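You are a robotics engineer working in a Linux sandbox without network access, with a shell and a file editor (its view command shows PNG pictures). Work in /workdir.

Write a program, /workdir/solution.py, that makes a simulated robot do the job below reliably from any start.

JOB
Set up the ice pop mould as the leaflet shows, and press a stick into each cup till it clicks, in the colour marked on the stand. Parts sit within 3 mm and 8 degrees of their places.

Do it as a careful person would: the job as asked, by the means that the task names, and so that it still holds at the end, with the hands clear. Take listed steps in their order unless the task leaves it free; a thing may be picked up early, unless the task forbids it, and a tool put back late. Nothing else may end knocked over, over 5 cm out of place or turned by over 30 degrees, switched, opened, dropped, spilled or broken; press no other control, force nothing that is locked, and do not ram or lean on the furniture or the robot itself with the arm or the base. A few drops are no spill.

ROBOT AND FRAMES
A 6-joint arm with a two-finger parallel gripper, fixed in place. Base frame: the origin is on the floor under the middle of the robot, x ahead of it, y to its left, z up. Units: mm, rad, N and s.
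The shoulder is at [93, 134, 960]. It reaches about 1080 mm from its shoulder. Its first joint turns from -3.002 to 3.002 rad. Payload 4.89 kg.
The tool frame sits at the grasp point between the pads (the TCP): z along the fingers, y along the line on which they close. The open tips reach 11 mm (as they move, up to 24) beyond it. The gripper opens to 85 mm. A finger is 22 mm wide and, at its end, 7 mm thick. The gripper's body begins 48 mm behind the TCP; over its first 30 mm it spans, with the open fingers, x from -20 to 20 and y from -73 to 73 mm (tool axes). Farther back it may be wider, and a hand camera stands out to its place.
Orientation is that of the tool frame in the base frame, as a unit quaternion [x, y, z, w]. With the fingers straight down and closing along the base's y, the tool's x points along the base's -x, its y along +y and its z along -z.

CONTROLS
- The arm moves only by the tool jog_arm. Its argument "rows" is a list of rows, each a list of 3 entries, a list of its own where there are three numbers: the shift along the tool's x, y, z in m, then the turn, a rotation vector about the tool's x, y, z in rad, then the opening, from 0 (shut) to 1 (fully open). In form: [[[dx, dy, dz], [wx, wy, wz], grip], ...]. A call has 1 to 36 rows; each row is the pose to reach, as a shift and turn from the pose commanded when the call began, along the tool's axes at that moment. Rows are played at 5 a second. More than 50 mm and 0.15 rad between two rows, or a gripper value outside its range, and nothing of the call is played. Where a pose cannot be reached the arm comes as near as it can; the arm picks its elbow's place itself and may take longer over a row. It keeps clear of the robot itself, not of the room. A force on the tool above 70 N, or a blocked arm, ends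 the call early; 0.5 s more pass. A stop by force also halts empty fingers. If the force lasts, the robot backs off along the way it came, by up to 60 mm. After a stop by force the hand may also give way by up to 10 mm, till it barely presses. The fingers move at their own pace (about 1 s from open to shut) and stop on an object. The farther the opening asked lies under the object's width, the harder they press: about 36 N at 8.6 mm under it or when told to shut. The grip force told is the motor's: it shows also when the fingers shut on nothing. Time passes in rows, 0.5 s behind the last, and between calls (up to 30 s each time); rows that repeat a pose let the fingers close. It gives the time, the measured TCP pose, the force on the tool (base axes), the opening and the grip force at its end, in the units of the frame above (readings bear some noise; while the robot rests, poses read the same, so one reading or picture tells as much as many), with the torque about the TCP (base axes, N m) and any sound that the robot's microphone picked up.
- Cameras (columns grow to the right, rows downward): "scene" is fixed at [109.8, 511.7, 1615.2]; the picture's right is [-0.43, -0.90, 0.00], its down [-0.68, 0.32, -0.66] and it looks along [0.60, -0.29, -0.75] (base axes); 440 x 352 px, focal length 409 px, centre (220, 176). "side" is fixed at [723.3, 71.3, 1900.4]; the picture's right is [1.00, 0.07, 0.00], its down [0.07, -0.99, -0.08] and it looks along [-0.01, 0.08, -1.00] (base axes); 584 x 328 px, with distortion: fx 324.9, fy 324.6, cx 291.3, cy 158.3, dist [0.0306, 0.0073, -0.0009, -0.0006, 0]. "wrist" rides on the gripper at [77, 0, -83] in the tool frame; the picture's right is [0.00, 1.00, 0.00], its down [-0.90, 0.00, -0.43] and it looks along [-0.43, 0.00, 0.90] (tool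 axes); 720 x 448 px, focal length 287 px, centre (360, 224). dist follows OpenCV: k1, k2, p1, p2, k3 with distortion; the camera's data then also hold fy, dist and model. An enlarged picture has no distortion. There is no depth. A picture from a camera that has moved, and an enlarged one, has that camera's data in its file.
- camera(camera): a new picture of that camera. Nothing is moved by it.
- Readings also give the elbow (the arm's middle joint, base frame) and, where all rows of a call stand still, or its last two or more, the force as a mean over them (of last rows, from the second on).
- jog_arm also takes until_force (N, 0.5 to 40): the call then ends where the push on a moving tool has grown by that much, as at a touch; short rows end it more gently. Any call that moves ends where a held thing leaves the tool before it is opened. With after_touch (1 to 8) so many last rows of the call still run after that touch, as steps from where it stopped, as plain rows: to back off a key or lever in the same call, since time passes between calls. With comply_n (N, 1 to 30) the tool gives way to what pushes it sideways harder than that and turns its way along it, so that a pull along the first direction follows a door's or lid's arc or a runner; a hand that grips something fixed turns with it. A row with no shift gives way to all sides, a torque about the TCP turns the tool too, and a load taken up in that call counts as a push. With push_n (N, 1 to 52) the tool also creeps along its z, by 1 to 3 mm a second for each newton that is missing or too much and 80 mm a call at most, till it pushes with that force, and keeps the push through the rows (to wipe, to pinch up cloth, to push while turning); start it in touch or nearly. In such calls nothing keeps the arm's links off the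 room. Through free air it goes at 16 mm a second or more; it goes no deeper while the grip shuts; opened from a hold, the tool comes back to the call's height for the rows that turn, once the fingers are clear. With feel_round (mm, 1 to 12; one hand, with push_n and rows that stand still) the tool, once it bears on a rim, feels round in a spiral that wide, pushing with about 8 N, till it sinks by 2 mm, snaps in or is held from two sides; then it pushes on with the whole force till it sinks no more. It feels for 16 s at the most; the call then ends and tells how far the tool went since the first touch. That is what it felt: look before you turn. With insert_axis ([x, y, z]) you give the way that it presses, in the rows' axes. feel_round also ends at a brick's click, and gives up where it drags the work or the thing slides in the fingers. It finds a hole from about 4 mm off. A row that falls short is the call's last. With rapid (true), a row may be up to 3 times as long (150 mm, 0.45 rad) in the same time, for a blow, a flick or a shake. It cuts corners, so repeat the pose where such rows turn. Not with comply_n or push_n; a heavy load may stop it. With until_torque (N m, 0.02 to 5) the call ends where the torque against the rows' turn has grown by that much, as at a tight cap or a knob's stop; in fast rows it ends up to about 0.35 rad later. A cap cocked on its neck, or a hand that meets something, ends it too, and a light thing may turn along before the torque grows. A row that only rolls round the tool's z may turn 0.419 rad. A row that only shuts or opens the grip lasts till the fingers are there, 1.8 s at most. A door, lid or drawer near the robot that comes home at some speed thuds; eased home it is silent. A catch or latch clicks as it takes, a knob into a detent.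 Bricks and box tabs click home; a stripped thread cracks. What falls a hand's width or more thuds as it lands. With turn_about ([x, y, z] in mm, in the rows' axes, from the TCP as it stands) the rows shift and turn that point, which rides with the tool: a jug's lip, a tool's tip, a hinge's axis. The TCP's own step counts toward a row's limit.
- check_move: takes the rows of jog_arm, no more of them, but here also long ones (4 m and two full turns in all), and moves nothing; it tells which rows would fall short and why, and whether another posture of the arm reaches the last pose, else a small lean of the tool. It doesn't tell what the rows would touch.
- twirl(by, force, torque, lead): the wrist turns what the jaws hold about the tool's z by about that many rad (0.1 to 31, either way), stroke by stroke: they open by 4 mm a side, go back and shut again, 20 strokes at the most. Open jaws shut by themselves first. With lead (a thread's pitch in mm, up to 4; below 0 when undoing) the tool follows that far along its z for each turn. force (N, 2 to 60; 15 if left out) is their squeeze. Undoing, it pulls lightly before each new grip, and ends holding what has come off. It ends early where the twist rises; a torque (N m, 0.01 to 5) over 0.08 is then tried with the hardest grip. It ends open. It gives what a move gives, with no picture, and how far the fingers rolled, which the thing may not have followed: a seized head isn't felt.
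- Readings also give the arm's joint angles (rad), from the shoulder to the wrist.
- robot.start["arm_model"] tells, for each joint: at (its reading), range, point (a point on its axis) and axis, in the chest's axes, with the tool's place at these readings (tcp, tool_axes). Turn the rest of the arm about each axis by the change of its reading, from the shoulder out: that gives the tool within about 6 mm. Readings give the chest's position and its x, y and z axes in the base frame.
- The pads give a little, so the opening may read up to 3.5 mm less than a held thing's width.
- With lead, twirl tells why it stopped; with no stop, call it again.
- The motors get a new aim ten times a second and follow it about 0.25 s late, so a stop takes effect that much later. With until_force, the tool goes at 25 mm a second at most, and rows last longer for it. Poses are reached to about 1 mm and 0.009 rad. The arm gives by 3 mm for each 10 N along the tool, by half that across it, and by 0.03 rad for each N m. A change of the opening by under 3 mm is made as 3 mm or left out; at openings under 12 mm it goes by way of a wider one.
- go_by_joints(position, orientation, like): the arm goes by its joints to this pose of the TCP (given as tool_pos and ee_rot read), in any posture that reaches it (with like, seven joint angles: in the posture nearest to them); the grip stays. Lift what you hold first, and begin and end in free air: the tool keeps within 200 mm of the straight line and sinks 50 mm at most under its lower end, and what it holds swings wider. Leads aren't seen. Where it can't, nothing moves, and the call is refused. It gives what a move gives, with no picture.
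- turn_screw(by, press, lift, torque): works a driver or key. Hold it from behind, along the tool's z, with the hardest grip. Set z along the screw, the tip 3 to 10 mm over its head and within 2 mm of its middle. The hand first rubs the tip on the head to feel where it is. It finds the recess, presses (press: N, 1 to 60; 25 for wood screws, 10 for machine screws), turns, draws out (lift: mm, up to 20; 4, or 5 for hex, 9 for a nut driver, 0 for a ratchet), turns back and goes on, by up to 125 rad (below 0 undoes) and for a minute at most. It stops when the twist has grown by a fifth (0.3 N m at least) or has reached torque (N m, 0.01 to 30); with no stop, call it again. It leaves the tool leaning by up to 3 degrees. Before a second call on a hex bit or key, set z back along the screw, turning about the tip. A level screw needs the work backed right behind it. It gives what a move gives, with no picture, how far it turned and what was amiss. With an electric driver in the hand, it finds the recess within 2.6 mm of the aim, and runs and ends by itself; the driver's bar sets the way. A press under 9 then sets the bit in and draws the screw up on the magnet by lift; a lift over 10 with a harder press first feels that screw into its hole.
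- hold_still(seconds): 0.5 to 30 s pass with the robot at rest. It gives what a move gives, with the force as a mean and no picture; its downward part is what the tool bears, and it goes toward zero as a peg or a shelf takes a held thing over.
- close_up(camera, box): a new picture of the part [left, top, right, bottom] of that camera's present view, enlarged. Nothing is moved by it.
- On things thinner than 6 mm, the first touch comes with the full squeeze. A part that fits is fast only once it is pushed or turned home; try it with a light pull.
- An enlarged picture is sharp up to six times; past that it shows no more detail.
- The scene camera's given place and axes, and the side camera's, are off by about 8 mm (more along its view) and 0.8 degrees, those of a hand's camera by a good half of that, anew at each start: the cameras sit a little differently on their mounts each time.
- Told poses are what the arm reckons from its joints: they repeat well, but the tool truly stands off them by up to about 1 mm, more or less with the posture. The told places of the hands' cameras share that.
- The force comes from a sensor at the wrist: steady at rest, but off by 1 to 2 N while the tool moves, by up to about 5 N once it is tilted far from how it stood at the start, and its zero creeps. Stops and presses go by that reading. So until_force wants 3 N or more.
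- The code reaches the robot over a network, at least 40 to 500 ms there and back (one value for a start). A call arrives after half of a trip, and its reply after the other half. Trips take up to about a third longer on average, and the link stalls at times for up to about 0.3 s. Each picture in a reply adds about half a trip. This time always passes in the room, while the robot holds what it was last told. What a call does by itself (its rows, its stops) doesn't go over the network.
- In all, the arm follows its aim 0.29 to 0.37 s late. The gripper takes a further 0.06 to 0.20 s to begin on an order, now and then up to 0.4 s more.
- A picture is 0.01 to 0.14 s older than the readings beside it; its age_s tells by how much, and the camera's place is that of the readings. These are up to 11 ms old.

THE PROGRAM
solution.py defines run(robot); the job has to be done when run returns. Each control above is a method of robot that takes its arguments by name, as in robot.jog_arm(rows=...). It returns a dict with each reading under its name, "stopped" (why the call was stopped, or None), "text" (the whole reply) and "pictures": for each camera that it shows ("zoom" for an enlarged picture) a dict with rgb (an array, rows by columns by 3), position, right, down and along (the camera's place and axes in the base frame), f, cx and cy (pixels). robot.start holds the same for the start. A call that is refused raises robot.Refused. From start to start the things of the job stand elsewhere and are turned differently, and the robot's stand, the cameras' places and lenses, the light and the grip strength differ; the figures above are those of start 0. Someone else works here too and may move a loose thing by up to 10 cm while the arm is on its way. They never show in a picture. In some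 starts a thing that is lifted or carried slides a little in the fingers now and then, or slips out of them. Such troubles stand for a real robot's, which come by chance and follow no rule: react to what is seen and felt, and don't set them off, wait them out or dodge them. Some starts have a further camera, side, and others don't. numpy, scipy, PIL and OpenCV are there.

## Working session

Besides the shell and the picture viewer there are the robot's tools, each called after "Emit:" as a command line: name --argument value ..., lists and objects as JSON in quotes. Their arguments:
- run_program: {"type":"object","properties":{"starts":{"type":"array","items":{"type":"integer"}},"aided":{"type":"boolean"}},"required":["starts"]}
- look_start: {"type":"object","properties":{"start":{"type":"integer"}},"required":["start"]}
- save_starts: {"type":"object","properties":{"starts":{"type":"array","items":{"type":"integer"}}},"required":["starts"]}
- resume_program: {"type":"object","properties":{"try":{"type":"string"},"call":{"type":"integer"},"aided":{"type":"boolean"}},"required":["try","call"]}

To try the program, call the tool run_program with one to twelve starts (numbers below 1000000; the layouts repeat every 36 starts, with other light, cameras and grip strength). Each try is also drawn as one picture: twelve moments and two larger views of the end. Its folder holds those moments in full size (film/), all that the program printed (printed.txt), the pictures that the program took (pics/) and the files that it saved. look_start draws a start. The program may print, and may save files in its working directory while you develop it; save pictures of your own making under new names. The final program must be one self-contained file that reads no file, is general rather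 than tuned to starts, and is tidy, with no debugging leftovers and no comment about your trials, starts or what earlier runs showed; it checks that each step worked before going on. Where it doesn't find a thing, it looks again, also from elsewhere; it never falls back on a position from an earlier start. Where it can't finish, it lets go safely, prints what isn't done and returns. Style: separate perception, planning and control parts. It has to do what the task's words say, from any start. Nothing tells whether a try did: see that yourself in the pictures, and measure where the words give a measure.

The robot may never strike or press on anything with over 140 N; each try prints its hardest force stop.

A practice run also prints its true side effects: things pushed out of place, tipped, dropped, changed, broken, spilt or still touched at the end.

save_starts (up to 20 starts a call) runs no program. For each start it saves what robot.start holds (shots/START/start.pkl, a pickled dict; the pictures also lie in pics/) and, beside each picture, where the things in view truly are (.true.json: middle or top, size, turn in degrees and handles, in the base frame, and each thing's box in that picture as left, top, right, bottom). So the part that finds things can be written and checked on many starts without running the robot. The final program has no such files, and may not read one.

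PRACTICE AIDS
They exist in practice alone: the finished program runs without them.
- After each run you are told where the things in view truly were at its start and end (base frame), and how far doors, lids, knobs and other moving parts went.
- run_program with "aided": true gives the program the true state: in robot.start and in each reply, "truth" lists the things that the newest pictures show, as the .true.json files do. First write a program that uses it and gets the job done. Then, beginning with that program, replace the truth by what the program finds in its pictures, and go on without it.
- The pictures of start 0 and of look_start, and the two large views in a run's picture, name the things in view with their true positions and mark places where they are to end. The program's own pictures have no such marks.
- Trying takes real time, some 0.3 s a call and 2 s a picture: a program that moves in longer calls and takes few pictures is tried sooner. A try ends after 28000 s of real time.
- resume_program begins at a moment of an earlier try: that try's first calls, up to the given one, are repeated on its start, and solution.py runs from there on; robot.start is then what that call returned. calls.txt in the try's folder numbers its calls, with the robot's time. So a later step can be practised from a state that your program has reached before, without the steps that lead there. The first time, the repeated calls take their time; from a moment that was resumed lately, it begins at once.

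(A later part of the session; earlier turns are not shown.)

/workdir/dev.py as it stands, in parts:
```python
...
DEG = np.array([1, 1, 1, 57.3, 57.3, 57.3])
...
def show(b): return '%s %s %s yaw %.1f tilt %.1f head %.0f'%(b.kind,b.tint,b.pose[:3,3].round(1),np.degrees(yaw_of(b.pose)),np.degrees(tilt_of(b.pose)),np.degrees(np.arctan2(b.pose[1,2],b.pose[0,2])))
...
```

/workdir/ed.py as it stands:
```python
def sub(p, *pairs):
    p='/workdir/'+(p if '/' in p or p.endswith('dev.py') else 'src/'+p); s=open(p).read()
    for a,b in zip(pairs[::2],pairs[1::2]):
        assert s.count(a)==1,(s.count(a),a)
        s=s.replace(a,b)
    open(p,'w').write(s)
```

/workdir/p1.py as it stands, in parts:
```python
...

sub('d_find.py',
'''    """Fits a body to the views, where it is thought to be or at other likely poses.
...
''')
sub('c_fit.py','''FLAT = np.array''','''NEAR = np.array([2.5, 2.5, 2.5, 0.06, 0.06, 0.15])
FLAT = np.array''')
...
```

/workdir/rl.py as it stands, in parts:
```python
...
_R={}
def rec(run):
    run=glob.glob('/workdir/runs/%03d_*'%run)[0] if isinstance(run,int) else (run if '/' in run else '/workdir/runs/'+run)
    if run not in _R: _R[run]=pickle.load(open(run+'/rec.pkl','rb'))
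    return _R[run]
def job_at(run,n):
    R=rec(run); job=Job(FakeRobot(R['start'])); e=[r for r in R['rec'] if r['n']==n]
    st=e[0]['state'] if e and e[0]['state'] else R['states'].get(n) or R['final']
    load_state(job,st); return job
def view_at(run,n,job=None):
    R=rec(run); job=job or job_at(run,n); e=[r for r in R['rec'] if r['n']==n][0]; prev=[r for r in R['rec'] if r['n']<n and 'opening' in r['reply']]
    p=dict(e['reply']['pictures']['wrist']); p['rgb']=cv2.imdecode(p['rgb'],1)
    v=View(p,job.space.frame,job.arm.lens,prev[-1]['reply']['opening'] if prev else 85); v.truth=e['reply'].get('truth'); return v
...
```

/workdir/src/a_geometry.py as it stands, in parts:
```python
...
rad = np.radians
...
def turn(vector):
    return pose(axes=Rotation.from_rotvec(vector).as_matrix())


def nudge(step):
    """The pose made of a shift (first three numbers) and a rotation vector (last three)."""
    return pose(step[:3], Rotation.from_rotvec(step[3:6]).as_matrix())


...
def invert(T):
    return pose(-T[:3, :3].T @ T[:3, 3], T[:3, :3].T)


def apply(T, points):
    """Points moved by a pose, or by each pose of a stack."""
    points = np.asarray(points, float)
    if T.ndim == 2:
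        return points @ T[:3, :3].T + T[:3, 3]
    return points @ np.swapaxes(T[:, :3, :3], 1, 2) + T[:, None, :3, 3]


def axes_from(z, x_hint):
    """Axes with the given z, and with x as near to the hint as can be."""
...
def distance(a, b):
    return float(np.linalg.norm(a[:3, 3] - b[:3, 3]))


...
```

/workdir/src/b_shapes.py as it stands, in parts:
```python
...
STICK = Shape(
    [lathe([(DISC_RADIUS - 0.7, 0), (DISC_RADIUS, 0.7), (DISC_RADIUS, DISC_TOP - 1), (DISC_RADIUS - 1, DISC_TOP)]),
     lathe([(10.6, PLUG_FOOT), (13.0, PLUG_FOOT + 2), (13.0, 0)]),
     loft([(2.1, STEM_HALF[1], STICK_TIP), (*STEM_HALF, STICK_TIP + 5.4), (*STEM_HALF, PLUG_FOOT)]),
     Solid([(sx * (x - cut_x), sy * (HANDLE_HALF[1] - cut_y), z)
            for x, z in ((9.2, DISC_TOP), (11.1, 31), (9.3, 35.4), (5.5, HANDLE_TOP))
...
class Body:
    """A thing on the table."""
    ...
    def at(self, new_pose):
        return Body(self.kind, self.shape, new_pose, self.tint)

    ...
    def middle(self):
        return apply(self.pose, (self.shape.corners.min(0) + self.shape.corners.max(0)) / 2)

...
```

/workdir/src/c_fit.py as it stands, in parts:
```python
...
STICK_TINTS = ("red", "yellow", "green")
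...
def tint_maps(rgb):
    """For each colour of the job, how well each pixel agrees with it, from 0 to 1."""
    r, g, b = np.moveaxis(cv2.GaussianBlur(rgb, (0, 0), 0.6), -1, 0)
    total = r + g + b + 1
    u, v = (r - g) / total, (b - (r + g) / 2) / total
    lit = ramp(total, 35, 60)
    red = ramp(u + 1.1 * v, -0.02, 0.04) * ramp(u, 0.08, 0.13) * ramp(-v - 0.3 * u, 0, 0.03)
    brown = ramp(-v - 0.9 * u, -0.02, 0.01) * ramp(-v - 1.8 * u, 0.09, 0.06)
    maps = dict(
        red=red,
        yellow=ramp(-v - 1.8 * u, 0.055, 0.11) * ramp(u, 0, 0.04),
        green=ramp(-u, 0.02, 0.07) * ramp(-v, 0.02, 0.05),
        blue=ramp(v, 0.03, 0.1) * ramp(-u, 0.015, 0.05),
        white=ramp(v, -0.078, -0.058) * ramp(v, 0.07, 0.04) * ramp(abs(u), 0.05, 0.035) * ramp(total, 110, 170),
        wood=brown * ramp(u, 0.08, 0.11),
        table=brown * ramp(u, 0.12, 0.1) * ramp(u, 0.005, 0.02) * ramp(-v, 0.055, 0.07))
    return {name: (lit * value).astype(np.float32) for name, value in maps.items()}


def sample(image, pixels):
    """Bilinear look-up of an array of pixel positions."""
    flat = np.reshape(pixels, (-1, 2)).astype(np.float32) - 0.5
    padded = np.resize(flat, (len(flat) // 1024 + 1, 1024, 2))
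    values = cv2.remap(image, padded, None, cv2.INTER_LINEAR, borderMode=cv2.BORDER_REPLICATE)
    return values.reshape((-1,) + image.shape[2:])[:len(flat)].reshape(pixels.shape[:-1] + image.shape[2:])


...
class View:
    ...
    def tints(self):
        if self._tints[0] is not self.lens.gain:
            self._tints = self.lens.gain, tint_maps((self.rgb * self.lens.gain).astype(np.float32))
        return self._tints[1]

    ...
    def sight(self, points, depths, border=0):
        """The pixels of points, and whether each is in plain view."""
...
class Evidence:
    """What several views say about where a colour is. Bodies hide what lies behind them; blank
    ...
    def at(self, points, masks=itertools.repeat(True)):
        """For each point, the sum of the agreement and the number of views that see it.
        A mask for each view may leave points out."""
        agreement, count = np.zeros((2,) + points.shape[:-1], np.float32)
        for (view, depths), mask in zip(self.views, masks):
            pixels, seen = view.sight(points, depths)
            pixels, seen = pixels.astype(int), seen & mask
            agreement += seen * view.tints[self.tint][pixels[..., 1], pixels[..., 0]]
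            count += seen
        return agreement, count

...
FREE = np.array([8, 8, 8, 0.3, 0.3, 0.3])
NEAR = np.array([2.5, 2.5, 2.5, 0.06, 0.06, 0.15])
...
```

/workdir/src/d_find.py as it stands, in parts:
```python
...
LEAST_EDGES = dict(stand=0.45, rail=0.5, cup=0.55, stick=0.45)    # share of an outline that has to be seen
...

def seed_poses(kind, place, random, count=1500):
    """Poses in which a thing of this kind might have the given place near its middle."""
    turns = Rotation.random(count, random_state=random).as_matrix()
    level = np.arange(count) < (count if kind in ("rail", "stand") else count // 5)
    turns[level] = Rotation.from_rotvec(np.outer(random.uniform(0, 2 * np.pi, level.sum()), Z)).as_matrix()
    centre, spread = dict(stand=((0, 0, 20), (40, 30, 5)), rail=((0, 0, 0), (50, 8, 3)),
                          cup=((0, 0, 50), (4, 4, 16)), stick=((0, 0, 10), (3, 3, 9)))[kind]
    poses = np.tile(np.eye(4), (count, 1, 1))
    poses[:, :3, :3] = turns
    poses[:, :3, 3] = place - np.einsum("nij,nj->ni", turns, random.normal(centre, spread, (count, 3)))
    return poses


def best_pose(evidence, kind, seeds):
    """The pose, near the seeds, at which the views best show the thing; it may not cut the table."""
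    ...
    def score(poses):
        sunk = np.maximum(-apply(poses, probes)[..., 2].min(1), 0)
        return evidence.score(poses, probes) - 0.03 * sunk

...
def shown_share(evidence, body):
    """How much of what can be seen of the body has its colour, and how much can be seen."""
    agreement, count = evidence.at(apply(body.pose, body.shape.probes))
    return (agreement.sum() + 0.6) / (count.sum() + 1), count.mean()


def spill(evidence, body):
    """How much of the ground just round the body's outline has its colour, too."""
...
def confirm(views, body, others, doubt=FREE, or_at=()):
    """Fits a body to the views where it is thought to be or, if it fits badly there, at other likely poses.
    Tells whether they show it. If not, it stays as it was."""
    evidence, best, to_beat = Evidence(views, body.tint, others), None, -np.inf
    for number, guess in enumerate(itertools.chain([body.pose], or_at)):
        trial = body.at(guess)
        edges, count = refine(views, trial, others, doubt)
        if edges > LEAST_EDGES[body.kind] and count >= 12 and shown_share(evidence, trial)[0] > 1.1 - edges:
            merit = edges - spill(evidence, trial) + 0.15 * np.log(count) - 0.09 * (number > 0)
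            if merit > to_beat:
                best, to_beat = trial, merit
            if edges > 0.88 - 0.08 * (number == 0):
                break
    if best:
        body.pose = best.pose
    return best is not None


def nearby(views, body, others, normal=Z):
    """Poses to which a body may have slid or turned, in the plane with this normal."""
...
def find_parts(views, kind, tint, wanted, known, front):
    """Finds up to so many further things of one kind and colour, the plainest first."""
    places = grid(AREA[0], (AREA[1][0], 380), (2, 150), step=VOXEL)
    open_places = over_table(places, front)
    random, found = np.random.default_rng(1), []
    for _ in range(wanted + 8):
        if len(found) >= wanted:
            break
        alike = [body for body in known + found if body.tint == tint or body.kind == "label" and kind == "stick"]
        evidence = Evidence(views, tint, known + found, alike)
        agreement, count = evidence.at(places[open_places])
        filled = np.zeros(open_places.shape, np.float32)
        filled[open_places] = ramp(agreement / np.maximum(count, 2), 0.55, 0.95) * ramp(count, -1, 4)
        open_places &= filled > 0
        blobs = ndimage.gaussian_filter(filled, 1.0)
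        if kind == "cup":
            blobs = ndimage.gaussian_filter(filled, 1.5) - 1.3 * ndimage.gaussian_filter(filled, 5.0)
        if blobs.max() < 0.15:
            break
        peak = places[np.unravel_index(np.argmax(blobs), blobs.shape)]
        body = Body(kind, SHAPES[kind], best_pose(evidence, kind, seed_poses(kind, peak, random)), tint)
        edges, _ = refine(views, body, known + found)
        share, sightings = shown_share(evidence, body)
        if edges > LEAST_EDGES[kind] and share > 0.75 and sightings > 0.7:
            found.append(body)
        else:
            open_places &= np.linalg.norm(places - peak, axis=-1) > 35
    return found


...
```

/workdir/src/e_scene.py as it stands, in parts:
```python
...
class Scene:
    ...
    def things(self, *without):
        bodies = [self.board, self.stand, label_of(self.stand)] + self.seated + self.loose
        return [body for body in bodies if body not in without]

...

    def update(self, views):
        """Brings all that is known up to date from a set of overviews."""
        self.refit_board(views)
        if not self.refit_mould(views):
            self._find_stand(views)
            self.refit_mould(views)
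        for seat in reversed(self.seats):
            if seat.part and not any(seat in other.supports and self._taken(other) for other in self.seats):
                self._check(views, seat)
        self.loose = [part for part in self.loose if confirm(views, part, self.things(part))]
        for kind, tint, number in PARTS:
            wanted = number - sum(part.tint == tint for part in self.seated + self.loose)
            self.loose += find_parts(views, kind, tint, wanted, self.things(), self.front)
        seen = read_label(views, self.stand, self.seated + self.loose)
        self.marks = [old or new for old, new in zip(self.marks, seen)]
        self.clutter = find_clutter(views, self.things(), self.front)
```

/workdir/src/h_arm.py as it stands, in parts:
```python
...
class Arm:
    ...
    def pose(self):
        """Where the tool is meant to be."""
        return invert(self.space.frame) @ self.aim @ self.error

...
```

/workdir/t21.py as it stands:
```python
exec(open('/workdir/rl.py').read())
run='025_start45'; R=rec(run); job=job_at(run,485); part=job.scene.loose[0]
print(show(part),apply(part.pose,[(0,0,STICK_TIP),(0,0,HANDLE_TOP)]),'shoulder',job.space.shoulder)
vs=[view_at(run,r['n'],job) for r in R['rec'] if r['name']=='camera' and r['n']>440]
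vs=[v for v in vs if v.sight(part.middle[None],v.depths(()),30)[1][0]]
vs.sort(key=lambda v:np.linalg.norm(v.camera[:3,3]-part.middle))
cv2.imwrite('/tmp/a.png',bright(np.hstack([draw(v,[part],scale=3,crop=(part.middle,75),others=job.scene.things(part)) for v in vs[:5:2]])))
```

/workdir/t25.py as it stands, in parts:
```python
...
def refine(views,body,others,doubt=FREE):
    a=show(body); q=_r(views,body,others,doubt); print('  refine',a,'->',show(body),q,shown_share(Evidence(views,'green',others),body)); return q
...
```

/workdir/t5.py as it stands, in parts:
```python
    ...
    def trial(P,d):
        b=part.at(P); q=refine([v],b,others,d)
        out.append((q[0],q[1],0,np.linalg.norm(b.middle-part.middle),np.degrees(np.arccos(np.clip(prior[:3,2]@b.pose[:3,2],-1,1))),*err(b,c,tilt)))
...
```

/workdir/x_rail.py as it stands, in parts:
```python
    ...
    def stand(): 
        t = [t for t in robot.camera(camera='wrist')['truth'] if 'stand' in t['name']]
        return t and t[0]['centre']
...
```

```bash
cd /workdir && grep -n "def confirm" -A14 dev.py; cat > t27.py <<'EOF'
exec(open('/workdir/rl.py').read())
for run,n,adv,mv in (('027_start82',350,351,[-30.7,-0.5,-3.5,1.8,0.6,-4.6]),('027_start78',368,369,[22.9,-0.9,-7.6,-0.4,3.5,11.5]),('026_start40',239,240,[-20.6,-0.8,-5.3,-0.6,-3,-3.6]),('025_start54',311,312,[20.2,-1.3,-6.2,1.5,2.4,-8.3]),('027_start82',321,322,[-8.5,-0.4,-7.6,2.5,-1.6,1.2])):
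    job=job_at(run,adv); sc=job.scene
    part=min([p for p in sc.loose if p.kind=='stick'],key=lambda p:np.linalg.norm(p.pose[:2,3]))
    part.pose=part.pose@invert(nudge(np.array(mv)/DEG)); others=sc.things(part)
    seat=min([s for s in sc.seats if s.kind=='stick'],key=lambda s:distance(sc.stand.pose@s.place,part.pose))
    views=[view_at(run,n,job)]; ev=Evidence(views,part.tint,others); print(run,show(part))
    for i,g in enumerate(itertools.chain([part.pose,pose((sc.stand.pose@seat.place)[:3,3],axes_from(Z,part.pose[:3,0]))],nearby(views,part,others))):
        t=part.at(g); e,c=refine(views,t,others,NEAR)
        if i<5: print('  ',i,show(t),'edges %.2f %d share %.2f spill %.2f merit %.2f dist %.0f'%(e,c,shown_share(ev,t)[0],spill(ev,t),e-spill(ev,t)+0.15*np.log(max(c,1)),distance(t.pose,part.pose)))
EOF
OMP_NUM_THREADS=1 python3 t27.py
```

```text
027_start82 stick yellow [ -0.2 -31.  112.7] yaw -90 tilt 0.1 head 44
   0 stick yellow [ -0.6 -30.1 113. ] yaw -90 tilt 1.5 head 175 edges 0.41 100 share 0.62 spill 0.05 merit 1.06 dist 1
   1 stick yellow [ -0.  -30.7 106.7] yaw -92 tilt 3.5 head -108 edges 0.60 59 share 0.83 spill 0.00 merit 1.21 dist 6
   2 stick yellow [ -0.2  -9.3 109. ] yaw -83 tilt 3.6 head -178 edges 0.68 89 share 0.99 spill 0.00 merit 1.35 dist 22
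   3 stick yellow [  6.9 -30.4 113.3] yaw 1 tilt 0.8 head -8 edges 0.30 93 share 0.45 spill 0.17 merit 0.81 dist 7
   4 stick yellow [  2.7 -24.5 113.5] yaw -45 tilt 1.2 head 3 edges 0.42 102 share 0.53 spill 0.08 merit 1.04 dist 7
027_start78 stick yellow [  0.3 -32.5 112.9] yaw 90 tilt 0.1 head 70
   0 stick yellow [  0.8 -33.  111.8] yaw 93 tilt 1.2 head -117 edges 0.40 82 share 0.60 spill 0.06 merit 0.99 dist 1
   1 stick yellow [  0.  -32.1 105.6] yaw 92 tilt 1.5 head 39 edges 0.74 59 share 0.98 spill 0.00 merit 1.35 dist 7
   2 stick yellow [  1.  -20.4 105.8] yaw 88 tilt 2.8 head 91 edges 0.72 63 share 0.99 spill 0.00 merit 1.34 dist 14
   3 stick yellow [  6.5 -32.3 111.6] yaw 135 tilt 1.1 head 171 edges 0.26 79 share 0.46 spill 0.08 merit 0.83 dist 6
   4 stick yellow [  2.5 -27.1 111.6] yaw 85 tilt 1.9 head -126 edges 0.43 79 share 0.64 spill 0.08 merit 1.00 dist 6
026_start40 stick green [ 56.9  31.8 112.5] yaw -90 tilt 0.1 head 120
   0 stick green [ 56.1  32.2 110.7] yaw -91 tilt 1.9 head -38 edges 0.63 71 share 0.77 spill 0.00 merit 1.26 dist 2
   1 stick green [ 56.   32.8 105.9] yaw -90 tilt 3.8 head -76 edges 0.73 57 share 0.81 spill 0.03 merit 1.31 dist 7
   2 stick green [ 56.1  35.6 108.3] yaw -91 tilt 3.6 head 76 edges 0.86 106 share 0.99 spill 0.00 merit 1.56 dist 6
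   3 stick green [ 62.3  32.  113.3] yaw -42 tilt 1.3 head 174 edges 0.36 86 share 0.46 spill 0.14 merit 0.89 dist 5
   4 stick green [ 60.   38.7 112.4] yaw -0 tilt 2.2 head 41 edges 0.48 93 share 0.54 spill 0.10 merit 1.06 dist 7
025_start54 stick yellow [  0.5 -31.9 112.4] yaw 90 tilt 0.1 head -149
   0 stick yellow [  1.2 -32.  112.9] yaw 91 tilt 0.9 head 36 edges 0.48 93 share 0.60 spill 0.07 merit 1.09 dist 1
   1 stick yellow [  0.5 -32.1 106.3] yaw 91 tilt 2.7 head -46 edges 0.66 64 share 0.85 spill 0.00 merit 1.29 dist 6
   2 stick yellow [ -0.6  -5.9 105.8] yaw 131 tilt 1.6 head 115 edges 0.64 67 share 0.85 spill 0.07 merit 1.20 dist 27
   3 stick yellow [  6.5 -31.9 112.2] yaw 178 tilt 1.4 head 65 edges 0.32 86 share 0.47 spill 0.11 merit 0.88 dist 6
   4 stick yellow [  3.2 -25.5 112.3] yaw 86 tilt 1.8 head 154 edges 0.51 91 share 0.65 spill 0.11 merit 1.07 dist 7
027_start82 stick red [-55.3 -31.2 113.7] yaw -29 tilt 0.0 head -117
   0 stick red [-55.8 -31.6 112.1] yaw -30 tilt 1.2 head -42 edges 0.46 88 share 0.62 spill 0.09 merit 1.04 dist 2
   1 stick red [-56.1 -31.2 105.2] yaw -30 tilt 2.1 head -173 edges 0.78 57 share 0.98 spill 0.00 merit 1.39 dist 9
   2 stick red [-69.1 -23.8 105.7] yaw -32 tilt 2.3 head -163 edges 0.76 62 share 0.99 spill 0.00 merit 1.37 dist 18
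   3 stick red [-47.9 -31.  112.6] yaw 16 tilt 1.2 head -32 edges 0.34 90 share 0.42 spill 0.09 merit 0.93 dist 7
   4 stick red [-52.4 -27.1 112.4] yaw 18 tilt 2.9 head -95 edges 0.30 83 share 0.45 spill 0.13 merit 0.84 dist 5
```

```bash
cd /workdir && cat > /tmp/e.py <<'EOF'
import sys; sys.path.insert(0,'/workdir')
from ed import sub
sub('d_find.py','''        if edges > LEAST_EDGES[body.kind] and count >= 12 and shown_share(evidence, trial)[0] > 1.1 - edges:
            merit = edges - spill(evidence, trial) + 0.15 * np.log(count) - 0.09 * (number > 0)
            if merit > to_beat:
                best, to_beat = trial, merit
            if edges > 0.88 - 0.08 * (number == 0):
                break
''','''        share, sightings = shown_share(evidence, trial)
        if edges > LEAST_EDGES[body.kind] and count >= 12 and share > 1.1 - edges:
            unlikely = 0.09 * (number > 0) + (distance(trial.pose, body.pose) / 40) ** 2
            merit = edges - spill(evidence, trial) + 0.15 * np.log(count) - unlikely
            if merit > to_beat:
                best, to_beat = trial, merit
            if edges > 0.88 - 0.08 * (number == 0) or sightings < 0.3:
                break
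''','''    """Fits a body to the views where it is thought to be or, if it fits badly there, at other likely poses.
    Tells whether they show it. If not, it stays as it was."""''','''    """Fits a body to the views where it is thought to be or, if it is well in sight and fits badly there,
    at other likely poses. Tells whether they show it. If not, it stays as it was."""''',
'''    for _ in range(wanted + 8):''','''    for _ in range(wanted + 14):''',
'''        if edges > LEAST_EDGES[kind] and share > 0.75 and sightings > 0.7:''','''        if edges > LEAST_EDGES[kind] and share > min(0.75, 1.22 - edges) and sightings > 0.7:''',
'''    poses = np.tile(np.eye(4), (count, 1, 1))
    poses[:, :3, :3] = turns
    poses[:, :3, 3] = place - np.einsum("nij,nj->ni", turns, random.normal(centre, spread, (count, 3)))
''','''    on_thing = random.normal(centre, spread, (count, 3))
    if kind == "stick":
        on_thing[-count // 4:, 2] -= 45
    poses = np.tile(np.eye(4), (count, 1, 1))
    poses[:, :3, :3] = turns
    poses[:, :3, 3] = place - np.einsum("nij,nj->ni", turns, on_thing)
''','''def seed_poses(kind, place, random, count=1500):
    """Poses in which a thing of this kind might have the given place near its middle."""''','''def seed_poses(kind, place, random, count=2000):
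    """Poses in which a thing of this kind might have the given place near its middle, or a stick on its stem."""''',
'''(count if kind in ("rail", "stand") else count // 5)''','''(count if kind in ("rail", "stand") else count // 6)''')
sub('e_scene.py','''        self.loose = [part for part in self.loose if confirm(views, part, self.things(part))]
''','''        self.loose = [part for part in self.loose if self._is_there(views, part)]
''','''    def update(self, views):''','''    def _is_there(self, views, part):
        others = self.things(part)
        return confirm(views, part, others) or confirm(views, part, others, FREE, nearby(views, part, others))

    def update(self, views):''')
EOF
python3 /tmp/e.py; cat > t25.py <<'EOF'
exec(open('/workdir/rl.py').read())
run='027_start82'; R=rec(run); job=job_at(run,354); sc=job.scene; part=[p for p in sc.loose if p.tint=='green'][0]
others=sc.things(part)
for n in (357,360):
  views=[view_at(run,n,job)]; t=part.at(part.pose); print(confirm(views,t,others,NEAR,nearby(views,t,others)),show(t))
job=job_at(run,389); sc=job.scene
_s=seed_poses
def seed_poses(kind,place,random,count=2000):
    print('peak',place,end=' '); return _s(kind,place,random,count)
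for a,b in ((367,390),(401,424),(423,446),(445,467),(155,178)):
  ns=[r['n'] for r in R['rec'] if r['name']=='camera' and a<r['n']<b]
  views=[view_at(run,n,job) for n in ns]
  if a>300:
    t=part.at(pose((344.7,-9.1,27.2))@turn(rad(-171)*Z)@turn(rad(89)*Y)); t0=time.time(); print('there',sc._is_there(views,t),show(t),time.time()-t0)
    t0=time.time(); print([show(b) for b in find_parts(views,'stick','green',1,sc.things(),sc.front)],time.time()-t0)
EOF
OMP_NUM_THREADS=1 python3 t25.py; head -30 t_find.py
```

```text
True stick green [335.4 -14.8  29.8] yaw -98 tilt 94.7 head -175
True stick green [335.  -13.5  30. ] yaw -139 tilt 95.5 head -175
there True stick green [336.5 -11.5  32.5] yaw 76 tilt 95.0 head 179 6.289911985397339
peak [236. 376.  68.] peak [338. 364.  80.] peak [-70. 370. 104.] peak [-82. 328. 128.] peak [-124.  262.  140.] peak [440. 346.  74.] peak [-112.  298.  116.] peak [380. -14.  38.] peak [-88. 376.  68.] peak [326. 346.  44.] [] 9.284685611724854
there True stick green [336.2 -12.4  30.5] yaw -98 tilt 97.3 head 180 5.776726961135864
peak [236. 376.  68.] peak [338. 364.  80.] peak [380. -14.  38.] peak [440. 346.  74.] peak [326. 346.  44.] [] 5.987331867218018
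there True stick green [335.3 -12.2  33.5] yaw 80 tilt 93.7 head -179 6.966827392578125
peak [236. 376.  68.] peak [338. 364.  80.] peak [-64. 376.  74.] peak [-82. 316. 110.] peak [-136.  298.  122.] peak [-100.  262.  146.] peak [-100.  376.  104.] peak [440. 346.  74.] peak [374. -14.  38.] peak [-124.  340.  122.] peak [-100.  304.  146.] peak [326. 346.  44.] [] 14.376422882080078
there True stick green [335.3 -11.3  31.2] yaw 72 tilt 96.5 head 179 7.382225751876831
peak [236. 376.  68.] peak [338. 364.  80.] peak [440. 346.  74.] peak [-88. 376.  68.] peak [-88. 304. 146.] peak [-76. 340. 122.] peak [326. 346.  44.] peak [-100.  256.  146.] [] 9.3448326587677
exec(open('/workdir/tl.py').read())
VERB='-v' in sys.argv; EXTRA=2*("-x" in sys.argv)
MAPS=[]
def survey(s):
    L=pickle.load(open(SURVEYS[s]+'/log.pkl','rb')); lens=Lens(); t0=time.time()
    B=L['B']@nudge(np.random.default_rng(s).normal(size=6)*[8,8,6,0,0,0.02])
    V=[View(e['pic'],B,lens,85) for e in L['log']]
    lens.gain=TABLE_COLOUR/table_colour(V)
    bodies=calibrate(V); b0=bodies[0].pose; b0=pose(b0[:3,3],turn(yaw_of(b0)*Z)[:3,:3]); B=B@b0
    for v in V: v.told=invert(b0)@v.told
    for b in bodies: b.pose=invert(b0)@b.pose
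    print('==',s,len(bodies),'frame',step_between(L['B'],B)*DEG,'mount',step_between(np.eye(4),lens.mount)*DEG,'%.1fs'%(time.time()-t0))
    if VERB: [print(show(b)) for b in bodies]
    stand=bodies[1]; print('label',read_label(V,stand,bodies)); bodies.append(label_of(stand)); over=table_top(V)
    for kind,tint,n in [('stick',t,2) for t in STICK_TINTS]+[('cup','white',6)]:
        bodies+=find_parts(V,kind,tint,n,bodies,over)
    T=lay.things(s); out=[]
    for b in bodies[5:]:
        c=apply(B,b.middle); t=min([t for t in T if b.kind in t['name']],key=lambda t:np.linalg.norm(t['centre']-c))
        out.append('%s %.1f/%.0f'%(b.tint[0],np.linalg.norm(t['centre']-c),np.degrees(tilt_of(b.pose))-t['tilt']))
    print(len(out),' | '.join(out),'%.1fs'%(time.time()-t0))
    cl=find_clutter(V,bodies,over); h=(cl[0].shape.solids[0].distances<0).sum(2).T[::-1]
    im=cv2.resize(cv2.applyColorMap((h*7).astype('u1'),cv2.COLORMAP_JET),None,fx=5,fy=5,interpolation=0)
    for b in bodies:
        for so in b.shape.solids:
            p=apply(b.pose,so.points); cv2.polylines(im,[cv2.convexHull(np.c_[(p[:,0]+645)/2,(555-p[:,1])/2].astype('i4'))],True,(255,255,255))
    cv2.putText(im,str(s),(5,380),0,0.7,(0,255,255)); MAPS.append(im)
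    pickle.dump((B,cl[0].shape.solids[0].distances<0,[(b.kind,b.tint,b.pose) for b in bodies]),open(f'v/found{s}.pkl','wb'))
    return V,bodies
if __name__=='__main__':
```

```bash
cd /workdir && cat > t28.py <<'EOF'
exec(open('/workdir/rl.py').read())
run='027_start82'; R=rec(run); job=job_at(run,389); sc=job.scene
for a,b in ((0,25),(367,390),(401,424),(423,446)):
  ns=[r['n'] for r in R['rec'] if r['name']=='camera' and a<r['n']<b][-10:]
  views=[view_at(run,n,job) for n in ns]
  t=Body('stick',STICK,pose((335,-12,31))@turn(rad(180)*Z)@turn(rad(95)*Y),'green'); confirm(views,t,sc.things()); print(show(t))
  ev=Evidence(views,'green',sc.things()); ag,c=ev.at(apply(t.pose,STICK.probes)); print(ag.round(1),c,ev.score(t.pose[None],STICK.probes))
  for v,d in ev.views:
      px,seen=v.sight(apply(t.pose,STICK.probes[-16:]),d)
      if seen.sum()>3: print('  ',(sample(v.rgb,px[seen])*v.lens.gain).round().astype(int)[:6].tolist())
  for seed in range(3):
    p=best_pose(ev,'stick',seed_poses('stick',np.array([380,-14,38.]),np.random.default_rng(seed))); print(show(t.at(p)),ev.score(p[None],STICK.probes))
EOF
OMP_NUM_THREADS=1 python3 t28.py
```

```text
stick green [334.8 -13.5  29.6] yaw -63 tilt 93.0 head -178
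[5.2 4.6 3.  3.  3.  3.  3.  2.  0.  0.  0.  0.  0.  0.  0.  2.  3.  3.  0.9 0.  0.  0.  0.  2.  3.  0.  2.4 2.7 2.5 2.1 0.  0.9 2.  0.4 0.  0.  0.  0.1 0.  0.  0.  0.3] [6. 5. 3. 3. 3. 3. 3. 2. 0. 0. 0. 0. 0. 0. 0. 2. 3. 5. 1. 0. 0. 0. 0. 2. 3. 0. 4. 3. 3. 3. 1. 1. 2. 1. 0. 0. 0. 2. 0. 0. 0. 1.] [0.43]
   [[5, 10, 1], [17, 30, 9], [17, 29, 8], [10, 21, 4], [8, 14, 4], [14, 33, 8]]
   [[47, 63, 41], [64, 82, 57], [74, 90, 61], [46, 60, 29], [74, 91, 68], [19, 14, 4]]
   [[22, 26, 11], [27, 39, 12], [31, 57, 19], [34, 51, 17]]
stick green [335.5 -16.8  34.1] yaw -84 tilt 90.4 head -174 [0.56]
stick green [334.2 -16.2  36.3] yaw -86 tilt 86.6 head -175 [0.55]
stick green [334.9 -16.8  34.2] yaw 95 tilt 88.8 head -174 [0.57]
stick green [335.5 -11.3  33. ] yaw 79 tilt 94.0 head 179
[5.  5.  4.  4.  4.  4.  4.  2.  0.  0.  0.  0.  0.  0.  0.  0.  2.  2.  2.5 0.  0.  0.  0.  0.  2.  0.  0.  0.  0.  0.2 0.  0.  0.  0.  0.  0.  0.  0.  0.  0.  0.  0. ] [5. 5. 4. 4. 4. 4. 4. 2. 0. 0. 0. 0. 0. 0. 0. 0. 3. 2. 3. 0. 0. 0. 0. 0. 2. 0. 2. 2. 2. 2. 2. 3. 3. 3. 0. 0. 1. 1. 0. 0. 0. 1.] [0.13]
   [[5, 7, 3], [5, 8, 1], [10, 20, 4], [8, 20, 3], [5, 8, 1], [1, 5, 0]]
   [[4, 5, 4], [3, 1, 0], [4, 4, 0], [5, 3, 1]]
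   [[3, 7, 1], [5, 10, 3], [10, 18, 4], [11, 23, 5], [6, 7, 3], [5, 5, 1]]
stick green [337.8 -13.1  28.3] yaw 74 tilt 102.5 head 179 [0.47]
stick green [336.  -16.4  32.8] yaw 87 tilt 98.4 head -176 [0.49]
stick green [337.5 -15.4  28.9] yaw -87 tilt 101.9 head -178 [0.47]
stick green [336.  -12.4  30.6] yaw -97 tilt 96.7 head 180
[5.  5.  5.  4.  4.  4.  4.  2.  0.  0.  0.  2.1 4.  3.  0.  0.  0.  0.  0.  0.  0.  0.  3.  0.  0.  0.  0.  0.  0.  0.5 0.  0.  0.  0.  0.  0.  0.  0.  0.  0.  0.8 1.3] [5. 5. 5. 4. 4. 4. 4. 2. 0. 0. 0. 3. 4. 3. 0. 0. 0. 0. 0. 0. 0. 0. 3. 0. 0. 0. 0. 0. 0. 1. 0. 0. 0. 0. 0. 0. 0. 0. 2. 2. 2. 3.] [0.4]
   [[8, 12, 5], [8, 14, 4], [13, 29, 8], [14, 30, 11]]
   [[11, 27, 7], [5, 8, 3], [3, 12, 3], [8, 18, 1], [14, 25, 7]]
stick green [337.5 -13.2  29.1] yaw -104 tilt 101.2 head -180 [0.52]
stick green [337.1 -15.6  33.8] yaw -92 tilt 97.0 head -177 [0.54]
stick green [337.6 -13.   28.9] yaw -105 tilt 102.7 head 180 [0.52]
stick green [336.2 -10.5  32.6] yaw 76 tilt 94.4 head 179
[4.  4.  3.  4.  4.  3.  3.  2.  0.  0.  0.  0.  0.  0.  0.  0.  1.  3.  0.  0.  0.  0.  0.  0.  0.  0.  0.  0.  0.  0.3 0.  0.  0.  0.  0.  0.  0.  0.  0.  0.  0.  0.6] [4. 4. 3. 4. 4. 3. 3. 2. 0. 0. 0. 0. 0. 0. 0. 0. 2. 3. 1. 0. 0. 0. 0. 0. 0. 0. 2. 2. 2. 2. 1. 1. 1. 2. 0. 0. 0. 0. 0. 0. 0. 2.] [0.13]
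   [[1, 5, 1], [6, 10, 3], [6, 20, 3], [8, 21, 4], [1, 3, 0], [1, 4, 0]]
   [[6, 10, 1], [5, 12, 0], [9, 22, 0], [10, 26, 4], [8, 16, 0], [11, 30, 5]]
stick green [336.3 -15.3  31. ] yaw 85 tilt 100.7 head -177 [0.43]
stick green [337.8 -14.8  29.4] yaw -96 tilt 100.9 head -178 [0.42]
stick green [336.5 -14.5  28.9] yaw -97 tilt 102.2 head 180 [0.42]
```

```bash
cd /workdir && cat > /tmp/e.py <<'EOF'
import sys; sys.path.insert(0,'/workdir')
from ed import sub
sub('c_fit.py','''    """For each colour of the job, how well each pixel agrees with it, from 0 to 1."""''',
'''    """For each colour of the job, how well each pixel agrees with it, from 0 to 1; and whether it is lit at all."""''',
'''    maps = dict(
        red=red,''','''    maps = dict(
        lit=1.0,
        red=red,''',
'''        A mask for each view may leave points out."""''','''        A mask for each view may leave points out. Deep shade does not speak against a stick's colour."""''',
'''            pixels, seen = pixels.astype(int), seen & mask
            agreement += seen * view.tints[self.tint][pixels[..., 1], pixels[..., 0]]
            count += seen
''','''            cells, seen = (pixels[..., 1].astype(int), pixels[..., 0].astype(int)), seen & mask
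            agreement += seen * view.tints[self.tint][cells]
            count += seen * view.tints["lit"][cells] if self.tint in STICK_TINTS else seen
''')
EOF
python3 /tmp/e.py; OMP_NUM_THREADS=1 python3 t25.py
cat > t29.py <<'EOF'
# re-run the first survey's search on recorded runs, compare with the recorded state
exec(open('/workdir/rl.py').read())
for run in sys.argv[1:]:
    run=os.path.basename(run); R=rec(run); n0=min(R['states']) if R['states'] else None
    n0=min([r['n'] for r in R['rec'] if r['state']]+list(R['states'])); job=job_at(run,n0); sc=job.scene
    ns=[r['n'] for r in R['rec'] if r['name']=='camera' and r['n']<=n0][2:]
    views=[view_at(run,n,job) for n in ns]; old=[p for p in sc.loose if p.kind=='stick']; sc.loose=[p for p in sc.loose if p.kind=='rail']
    t0=time.time(); out=[]
    for tint in STICK_TINTS:
        new=find_parts(views,'stick',tint,3 if '-x' in os.environ.get('X','') else 2,sc.things(),sc.front); sc.loose+=new
        for b in new:
            o=min(old,key=lambda o:distance(o.pose,b.pose)); out.append('%s %.1f/%.0f'%(tint[0],distance(o.pose,b.pose),np.degrees(np.arccos(min(1,o.pose[:3,2]@b.pose[:3,2])))))
    print(run,len(ns),len(old),len(out),' '.join(out),'%.0fs'%(time.time()-t0),flush=True); _R.clear()
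EOF
(X=-x OMP_NUM_THREADS=1 timeout 500 python3 t29.py runs/027_* > /tmp/o1 2>&1 &  X=-x OMP_NUM_THREADS=1 timeout 500 python3 t29.py runs/025_* > /tmp/o2 2>&1; wait); cat /tmp/o1 /tmp/o2
```

```text
True stick green [335.4 -14.8  29.8] yaw -98 tilt 94.7 head -175
True stick green [335.  -13.5  30. ] yaw -139 tilt 95.5 head -175
there True stick green [334.4 -13.8  36.2] yaw 89 tilt 91.1 head -178 7.0566253662109375
peak [236. 376.  68.] peak [338. 364.  80.] peak [-70. 370. 104.] peak [-82. 328. 128.] peak [-124.  262.  140.] peak [440. 346.  74.] peak [-112.  298.  116.] peak [380. -14.  38.] peak [-88. 376.  68.] peak [326. 346.  44.] [] 11.945825815200806
there True stick green [336.  -12.8  32.1] yaw -97 tilt 96.2 head -179 7.167071104049683
peak [236. 376.  68.] peak [338. 364.  80.] peak [380. -14.  38.] peak [440. 346.  74.] peak [326. 346.  44.] [] 7.614464044570923
there True stick green [335.5 -11.9  33. ] yaw 78 tilt 94.4 head -180 7.104772329330444
peak [236. 376.  68.] peak [338. 364.  80.] peak [-64. 376.  74.] peak [-82. 316. 110.] peak [-136.  298.  122.] peak [-100.  262.  146.] peak [-100.  376.  104.] peak [440. 346.  74.] peak [374. -14.  38.] peak [-124.  340.  122.] peak [-100.  304.  146.] peak [326. 346.  44.] [] 13.477830410003662
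there True stick green [334.6 -14.7  37.7] yaw 96 tilt 89.3 head -177 7.353722333908081
peak [236. 376.  68.] peak [338. 364.  80.] peak [440. 346.  74.] peak [-88. 376.  68.] peak [-88. 304. 146.] peak [-76. 340. 122.] peak [326. 346.  44.] peak [-100.  256.  146.] [] 9.523770332336426
027_start104 10 6 6 r 0.3/0 r 0.2/0 y 0.2/0 y 0.3/0 g 0.4/0 g 0.4/0 7s
027_start74 10 6 6 r 0.2/0 r 0.3/0 y 0.1/0 y 0.1/0 g 0.2/0 g 0.3/0 21s
027_start77 9 6 6 r 0.3/0 r 0.4/0 y 0.2/0 y 0.1/0 g 1.0/1 g 0.3/0 10s
027_start78 10 6 6 r 0.2/0 r 0.2/0 y 0.2/0 y 0.3/0 g 0.1/0 g 0.1/0 10s
027_start79 10 6 6 r 0.4/0 r 0.2/0 y 0.2/1 y 0.3/0 g 0.2/0 g 0.3/0 21s
027_start80 10 6 6 r 0.1/0 r 0.2/0 y 0.1/0 y 0.2/0 g 0.1/0 g 0.2/0 21s
027_start82 10 6 6 r 0.3/0 r 0.2/1 y 0.1/0 y 0.2/0 g 0.3/0 g 1.2/1 34s
027_start83 10 6 6 r 0.6/0 r 0.4/0 y 0.3/0 y 0.3/0 g 0.3/0 g 0.6/0 13s
027_start84 10 6 6 r 0.6/0 r 0.5/0 y 0.2/0 y 0.3/0 g 0.5/0 g 0.9/1 15s
027_start85 9 6 6 r 0.2/0 r 0.2/0 y 0.3/1 y 0.3/0 g 0.3/0 g 0.2/0 7s
027_start86 10 6 6 r 0.1/0 r 0.2/1 y 0.2/0 y 0.1/0 g 0.2/0 g 0.5/0 11s
027_start87 9 6 6 r 0.7/1 r 0.1/0 y 0.2/0 y 0.2/0 g 0.4/0 g 1.1/0 10s
025_start36 10 6 6 r 0.1/0 r 0.2/0 y 0.1/0 y 0.1/0 g 0.2/0 g 0.4/1 14s
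025_start37 10 6 6 r 0.2/1 r 0.4/0 y 0.3/0 y 0.3/0 g 0.4/0 g 0.4/0 16s
025_start39 9 6 6 r 0.5/0 r 1.3/1 y 0.5/0 y 0.4/0 g 0.3/0 g 0.5/0 10s
025_start45 10 6 6 r 0.3/1 r 0.6/1 y 0.3/0 y 0.2/0 g 0.3/1 g 0.4/1 12s
025_start52 10 6 6 r 0.3/0 r 0.1/1 y 0.1/0 y 0.1/0 g 0.5/2 g 0.6/1 21s
025_start53 10 6 6 r 0.2/0 r 0.3/1 y 0.2/0 y 0.2/0 g 0.1/0 g 0.4/1 13s
025_start54 10 6 6 r 0.2/0 r 0.3/1 y 0.2/0 y 0.2/0 g 0.3/0 g 0.3/0 22s
025_start56 9 6 6 r 0.5/0 r 0.6/0 y 0.4/0 y 0.5/0 g 1.2/3 g 0.4/0 7s
025_start57 9 6 6 r 0.6/1 r 0.3/0 y 0.3/0 y 0.2/1 g 0.2/0 g 0.1/2 15s
025_start58 10 6 6 r 0.2/0 r 0.3/0 y 0.4/1 y 0.5/1 g 0.3/0 g 0.3/0 13s
025_start59 10 6 6 r 0.5/0 r 0.5/0 y 0.3/0 y 0.2/0 g 0.4/0 g 0.2/0 11s
025_start60 10 6 6 r 0.5/0 r 0.5/0 y 0.4/0 y 0.4/0 g 0.3/0 g 0.4/0 7s
```

```bash
cd /workdir && cat > t28.py <<'EOF'
exec(open('/workdir/rl.py').read())
run='027_start82'; R=rec(run); job=job_at(run,389); sc=job.scene
for a,b in ((0,25),(367,390),(401,424),(423,446),(445,467)):
  ns=[r['n'] for r in R['rec'] if r['name']=='camera' and a<r['n']<b][-10:]
  views=[view_at(run,n,job) for n in ns]
  known=sc.things(); alike_=[body for body in known if body.tint == 'green' or body.kind == "label"]
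  ev=Evidence(views,'green',known,alike_)
  for seed in range(2):
    t=Body('stick',STICK,best_pose(ev,'stick',seed_poses('stick',np.array([380,-14,38.]),np.random.default_rng(seed))),'green'); s=show(t)
    q=refine(views,t,known); print(a,s,'->',show(t),np.round(q,2),np.round(shown_share(ev,t),2),np.round(shown_share(Evidence(views,'green',known),t),2))
EOF
OMP_NUM_THREADS=1 python3 t28.py
```

```text
0 stick green [336.6 -15.3  33.8] yaw 91 tilt 88.4 head -177 -> stick green [334.9 -14.1  33. ] yaw 92 tilt 89.8 head -177 [  0.58 372.  ] [0.96 0.24] [0.88 1.54]
0 stick green [336.8 -14.5  38.5] yaw -115 tilt 83.4 head -179 -> stick green [335.8 -13.5  34.7] yaw -118 tilt 86.1 head -178 [  0.52 400.  ] [0.97 0.26] [0.84 1.58]
367 stick green [336.6 -17.6  37.7] yaw 95 tilt 88.7 head -177 -> stick green [335.6 -13.   33.9] yaw 88 tilt 92.6 head -179 [  0.59 323.  ] [0.95 0.17] [0.93 1.1 ]
367 stick green [336.  -16.6  40.5] yaw 88 tilt 86.3 head -178 -> stick green [335.5 -13.3  34.4] yaw 89 tilt 92.0 head -179 [  0.59 330.  ] [0.95 0.17] [0.92 1.17]
401 stick green [335.4 -15.4  29.5] yaw 99 tilt 101.1 head 179 -> stick green [336.4 -12.1  27. ] yaw 77 tilt 101.7 head 180 [  0.65 291.  ] [0.97 0.26] [0.99 1.02]
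401 stick green [334.6 -16.   32.7] yaw 100 tilt 98.3 head -179 -> stick green [336.1 -12.3  27.7] yaw 78 tilt 100.8 head 180 [  0.64 300.  ] [0.97 0.27] [0.99 1.01]
423 stick green [338.2 -15.2  38.5] yaw -87 tilt 90.0 head -177 -> stick green [335.6 -12.4  37. ] yaw -91 tilt 91.2 head -179 [  0.57 291.  ] [0.94 0.13] [0.91 0.96]
423 stick green [338.6 -15.8  37.6] yaw 94 tilt 89.5 head -177 -> stick green [336.6 -13.   39.1] yaw 95 tilt 88.0 head -178 [  0.49 321.  ] [0.94 0.14] [0.76 1.29]
445 stick green [335.7 -17.3  34.8] yaw -21 tilt 96.6 head -178 -> stick green [335.2 -12.8  31.3] yaw -97 tilt 96.9 head -180 [  0.62 307.  ] [0.96 0.21] [0.97 1.12]
445 stick green [335.7 -16.9  34.3] yaw 101 tilt 97.3 head -179 -> stick green [335.3 -12.4  30.6] yaw 83 tilt 97.3 head 180 [  0.63 311.  ] [0.95 0.17] [0.97 1.07]
```

```bash
cd /workdir && sed -i "s/^job=job_at(run,389); sc=job.scene/job=job_at(run,389); sc=job.scene; print([show(p) for p in sc.loose]); sc.loose=[p for p in sc.loose if p.tint!='green']/" t25.py && OMP_NUM_THREADS=1 python3 t25.py
```

```text
True stick green [335.4 -14.8  29.8] yaw -98 tilt 94.7 head -175
True stick green [335.  -13.5  30. ] yaw -139 tilt 95.5 head -175
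['stick yellow [  2.8  16.7 137.3] yaw -98 tilt 23.0 head -114', 'stick green [344.7  -9.1  27.2] yaw -80 tilt 89.1 head -171']
there True stick green [335.9 -11.4  31.5] yaw 73 tilt 96.4 head 179 7.716081857681274
peak [236. 376.  68.] peak [338. 364.  80.] peak [344. -14.  32.] ['stick green [336.  -11.3  31.3] yaw -108 tilt 96.6 head 179'] 4.072906494140625
there True stick green [336.4 -12.2  29.2] yaw -99 tilt 98.3 head 180 7.020975351333618
peak [236. 376.  68.] peak [338. -14.  38.] ['stick green [336.2 -12.3  29.7] yaw -99 tilt 98.2 head 180'] 3.8881466388702393
there True stick green [335.7 -12.   29.1] yaw -101 tilt 99.7 head 180 6.751465559005737
peak [236. 376.  68.] peak [338. 364.  80.] peak [-64. 376.  74.] peak [-82. 316. 110.] peak [368. -14.  38.] ['stick green [335.9 -12.   29.5] yaw -101 tilt 99.3 head 180'] 5.754319190979004
there True stick green [335.4 -11.3  30.5] yaw 70 tilt 97.1 head 180 7.348138332366943
peak [236. 376.  68.] peak [338. 364.  80.] peak [338. -14.  38.] ['stick green [335.4 -11.4  31.6] yaw -103 tilt 95.0 head 180'] 3.8873770236968994
```

```bash
cd /workdir && OMP_NUM_THREADS=1 python3 t21.py; cat src/f_space.py | sed -n 1,150p
```

```text
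stick red [353.1   7.3  19.6] yaw -174 tilt 105.2 head 17 [[296.62  -9.81  35.63]
 [388.23  17.94   9.61]] shoulder [-517.02 -547.28  220.49]
# ======================================================================================
# Planning: where the arm can go
# ======================================================================================

class Kinematics:
    """The six-joint arm, solved in closed form for the elbow-up posture."""

    def __init__(self, start):
        model = start["arm_model"]
        points = np.array(model["point"]) + start["chest position"]
        axes = np.array(model["axis"])
        tcp = np.array(model["tcp"]) + start["chest position"]
        self.origin = points[0]
        self.upper = np.linalg.norm(np.cross(points[3] - points[1], axes[1]))
        self.fore = np.linalg.norm(np.cross(points[4] - points[3], axes[1]))
        self.side = (points[5] - points[0]) @ axes[1]
        self.wrist = abs((points[6] - points[5]) @ axes[5])
        self.hand = (tcp - points[5]) @ axes[6]
        self.limits = np.delete(np.array(model["range"]), 2, axis=0)

    def _directions(self, first):
        zero = np.zeros_like(first)
        return (np.stack([np.cos(first), np.sin(first), zero], -1),
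                np.stack([-np.sin(first), np.cos(first), zero], -1))

    def forward(self, joints):
        """Tool poses in the base frame, and the places of the arm's joints."""
        q = np.atleast_2d(joints)
        out, across = self._directions(q[:, 0])
        sin, cos = (lambda a: np.sin(a)[:, None]), (lambda a: np.cos(a)[:, None])
        fore_angle = q[:, 1] + q[:, 2]
        pitch = fore_angle - q[:, 3]
        elbow = self.origin + self.upper * (sin(q[:, 1]) * out + cos(q[:, 1]) * Z)
        wrist = elbow + self.fore * (sin(fore_angle) * out + cos(fore_angle) * Z)
        link = cos(pitch) * out - sin(pitch) * Z
        z = (-cos(pitch) * Z - sin(pitch) * out) * sin(q[:, 4]) + across * cos(q[:, 4])
        x = -link * cos(q[:, 5]) - np.cross(z, link) * sin(q[:, 5])
        knuckle = wrist + self.side * across
        centre = knuckle + self.wrist * link
        poses = np.tile(np.eye(4), (len(q), 1, 1))
        poses[:, :3] = np.stack([x, np.cross(z, x), z, centre + self.hand * z], -1)
        return poses, (elbow, wrist, knuckle, centre)

    def inverse(self, poses):
        """Joint angles for tool poses in the base frame; NaN where out of reach."""
        poses = np.reshape(poses, (-1, 4, 4))
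        x, z = poses[:, :3, 0], poses[:, :3, 2]
        centre = poses[:, :3, 3] - self.hand * z - self.origin
        dot = lambda a, b: np.sum(a * b, -1)
        with np.errstate(invalid="ignore", divide="ignore"):
            first = (np.arctan2(centre[:, 1], centre[:, 0])
                     - np.arcsin(self.side / np.hypot(centre[:, 0], centre[:, 1])))
            out, across = self._directions(first)
            fifth = np.arccos(np.clip(dot(z, across), -1, 1))
            pitch = np.arctan2(-dot(z, out), -z[:, 2])
            link = np.cos(pitch)[:, None] * out - np.sin(pitch)[:, None] * Z
            sixth = np.arctan2(-dot(x, np.cross(z, link)), -dot(x, link))
            wrist = centre - self.wrist * link
            ahead, up = dot(wrist, out), wrist[:, 2]
            elbow = np.arccos((ahead ** 2 + up ** 2 - self.upper ** 2 - self.fore ** 2)
                              / (2 * self.upper * self.fore))
            second = np.arctan2(ahead, up) - np.arctan2(self.fore * np.sin(elbow),
                                                        self.upper + self.fore * np.cos(elbow))
        return np.stack([first, second, elbow, second + elbow - pitch, fifth, sixth], -1)


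JOINT_MARGINS = np.array([0.1, 0.1, 0.14, 0.08, 0.1, 0.07])
WRIST_MARGIN = 0.3      # keeps the fifth joint off its singular position
BODY_RADIUS = 165.0     # the wrist has to stay this far from the first joint's axis
FAR = 40.0              # gaps are not measured beyond this
ROOM = 20.0             # is kept round the hand as it travels
TRAVEL_STEP, CARRY_STEP = 40.0, 30.0    # the way for one row, empty and with a part


class Space:
    """What the arm can reach and what it would touch. Poses are in the board's frame."""

    def __init__(self, start):
        self.kinematics = Kinematics(start)
        self.frame = np.eye(4)

    @property
    def shoulder(self):
        return apply(invert(self.frame), self.kinematics.origin)

    def joints(self, tools):
        return self.kinematics.inverse(self.frame @ np.asarray(tools))

    def tools(self, joints):
        return invert(self.frame) @ self.kinematics.forward(joints)[0]

    def allowed(self, joints, share=1.0):
        """Whether postures keep that share of the margins to the arm's limits and to the robot's body."""
        arm = self.kinematics
        low, high = arm.limits.T
        inside = (joints > low + share * JOINT_MARGINS) & (joints < high - share * JOINT_MARGINS)
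        ahead = arm.upper * np.sin(joints[..., 1]) + arm.fore * np.sin(joints[..., 1] + joints[..., 2])
        return inside.all(-1) & (np.sin(joints[..., 4]) > share * WRIST_MARGIN) & (ahead > BODY_RADIUS + 25 * share)

    def _balls(self, joints, opening, load):
        """Centres and radii of balls round hand, load and arm, and the hand's gap to the forearm."""
        tools, places = self.kinematics.forward(joints)
        elbow, wrist, knuckle, centre = places
        pads, rest = hand_balls(float(opening))
        hand = np.vstack([pads, rest + (0, 0, 0, 2.0)] + ([] if load is None else [load]))
        centres, radii = [apply(tools, hand[:, :3])], [hand[:, 3]]
        across, link, z = unit(knuckle - wrist), unit(centre - knuckle), tools[:, :3, 2]
        for a, b, count, radius in ((elbow, elbow + 140 * across, 3, 68), (elbow, wrist, 11, 48),
                                    (wrist - 25 * across, knuckle, 6, 55), (knuckle - 25 * link, centre, 5, 55),
                                    (centre - 25 * z, centre, 2, 55), (centre, centre + 90 * z, 4, 46)):
            centres.append(np.linspace(a, b, count, axis=1))
            radii.append(np.full(count, radius))
        big = hand[:, 3] > 9
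        apart = np.linalg.norm(centres[0][:, big, None] - centres[2][:, None], axis=-1).min(-1)
        own_gap = (apart - hand[big, 3]).min(-1) - 60
        return apply(invert(self.frame), np.concatenate(centres, 1)), np.concatenate(radii), own_gap

    def gaps(self, joints, opening, bodies, load=None):
        """For each posture, the least gap to the table, to the arm itself and to each body."""
        openings = np.broadcast_to(np.round(opening), len(joints))
        result = np.empty((len(joints), 2 + len(bodies)))
        for value in np.unique(openings):
            centres, radii, own_gap = self._balls(joints[openings == value], value, load)
            result[openings == value] = np.column_stack([(centres[..., 2] - radii).min(1), own_gap,
                                                         ball_gaps(centres, radii, bodies)])
        return result.clip(max=FAR)

    def along(self, first, last, straight):
        """Closely spaced postures between two others, with the TCP on a line or left to swing."""
        ends = self.tools([first, last])
        count = int(max(distance(*ends) / 8, np.abs(last - first).max() / 0.04)) + 2
        joints = np.linspace(first, last, count)
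        if straight:
            tools = self.tools(joints)
            tools[:, :3, 3] = line(ends[0, :3, 3], ends[1, :3, 3], count)
            joints = self.joints(tools)
            if not self.allowed(joints[1:-1], 0.5).all() or np.abs(np.diff(joints, axis=0)).max() > 0.2:
                return None
        return joints

    def raised(self, tool, height):
        """The posture with the tool at least this high, drawn toward the robot if need be."""
        if tool[2, 3] >= height:
            return self.joints(tool)[0]
        inward = unit((self.shoulder - tool[:3, 3]) * (1, 1, 0))
        tools = [pose((height - tool[2, 3]) * Z + pull * inward) @ tool for pull in range(0, 240, 15)]
        joints = self.joints(tools)
        joints = joints[self.allowed(joints) & (abs(joints[:, 5] - self.joints(tool)[0, 5]) < 1)]
        return joints[0] if len(joints) else None
```

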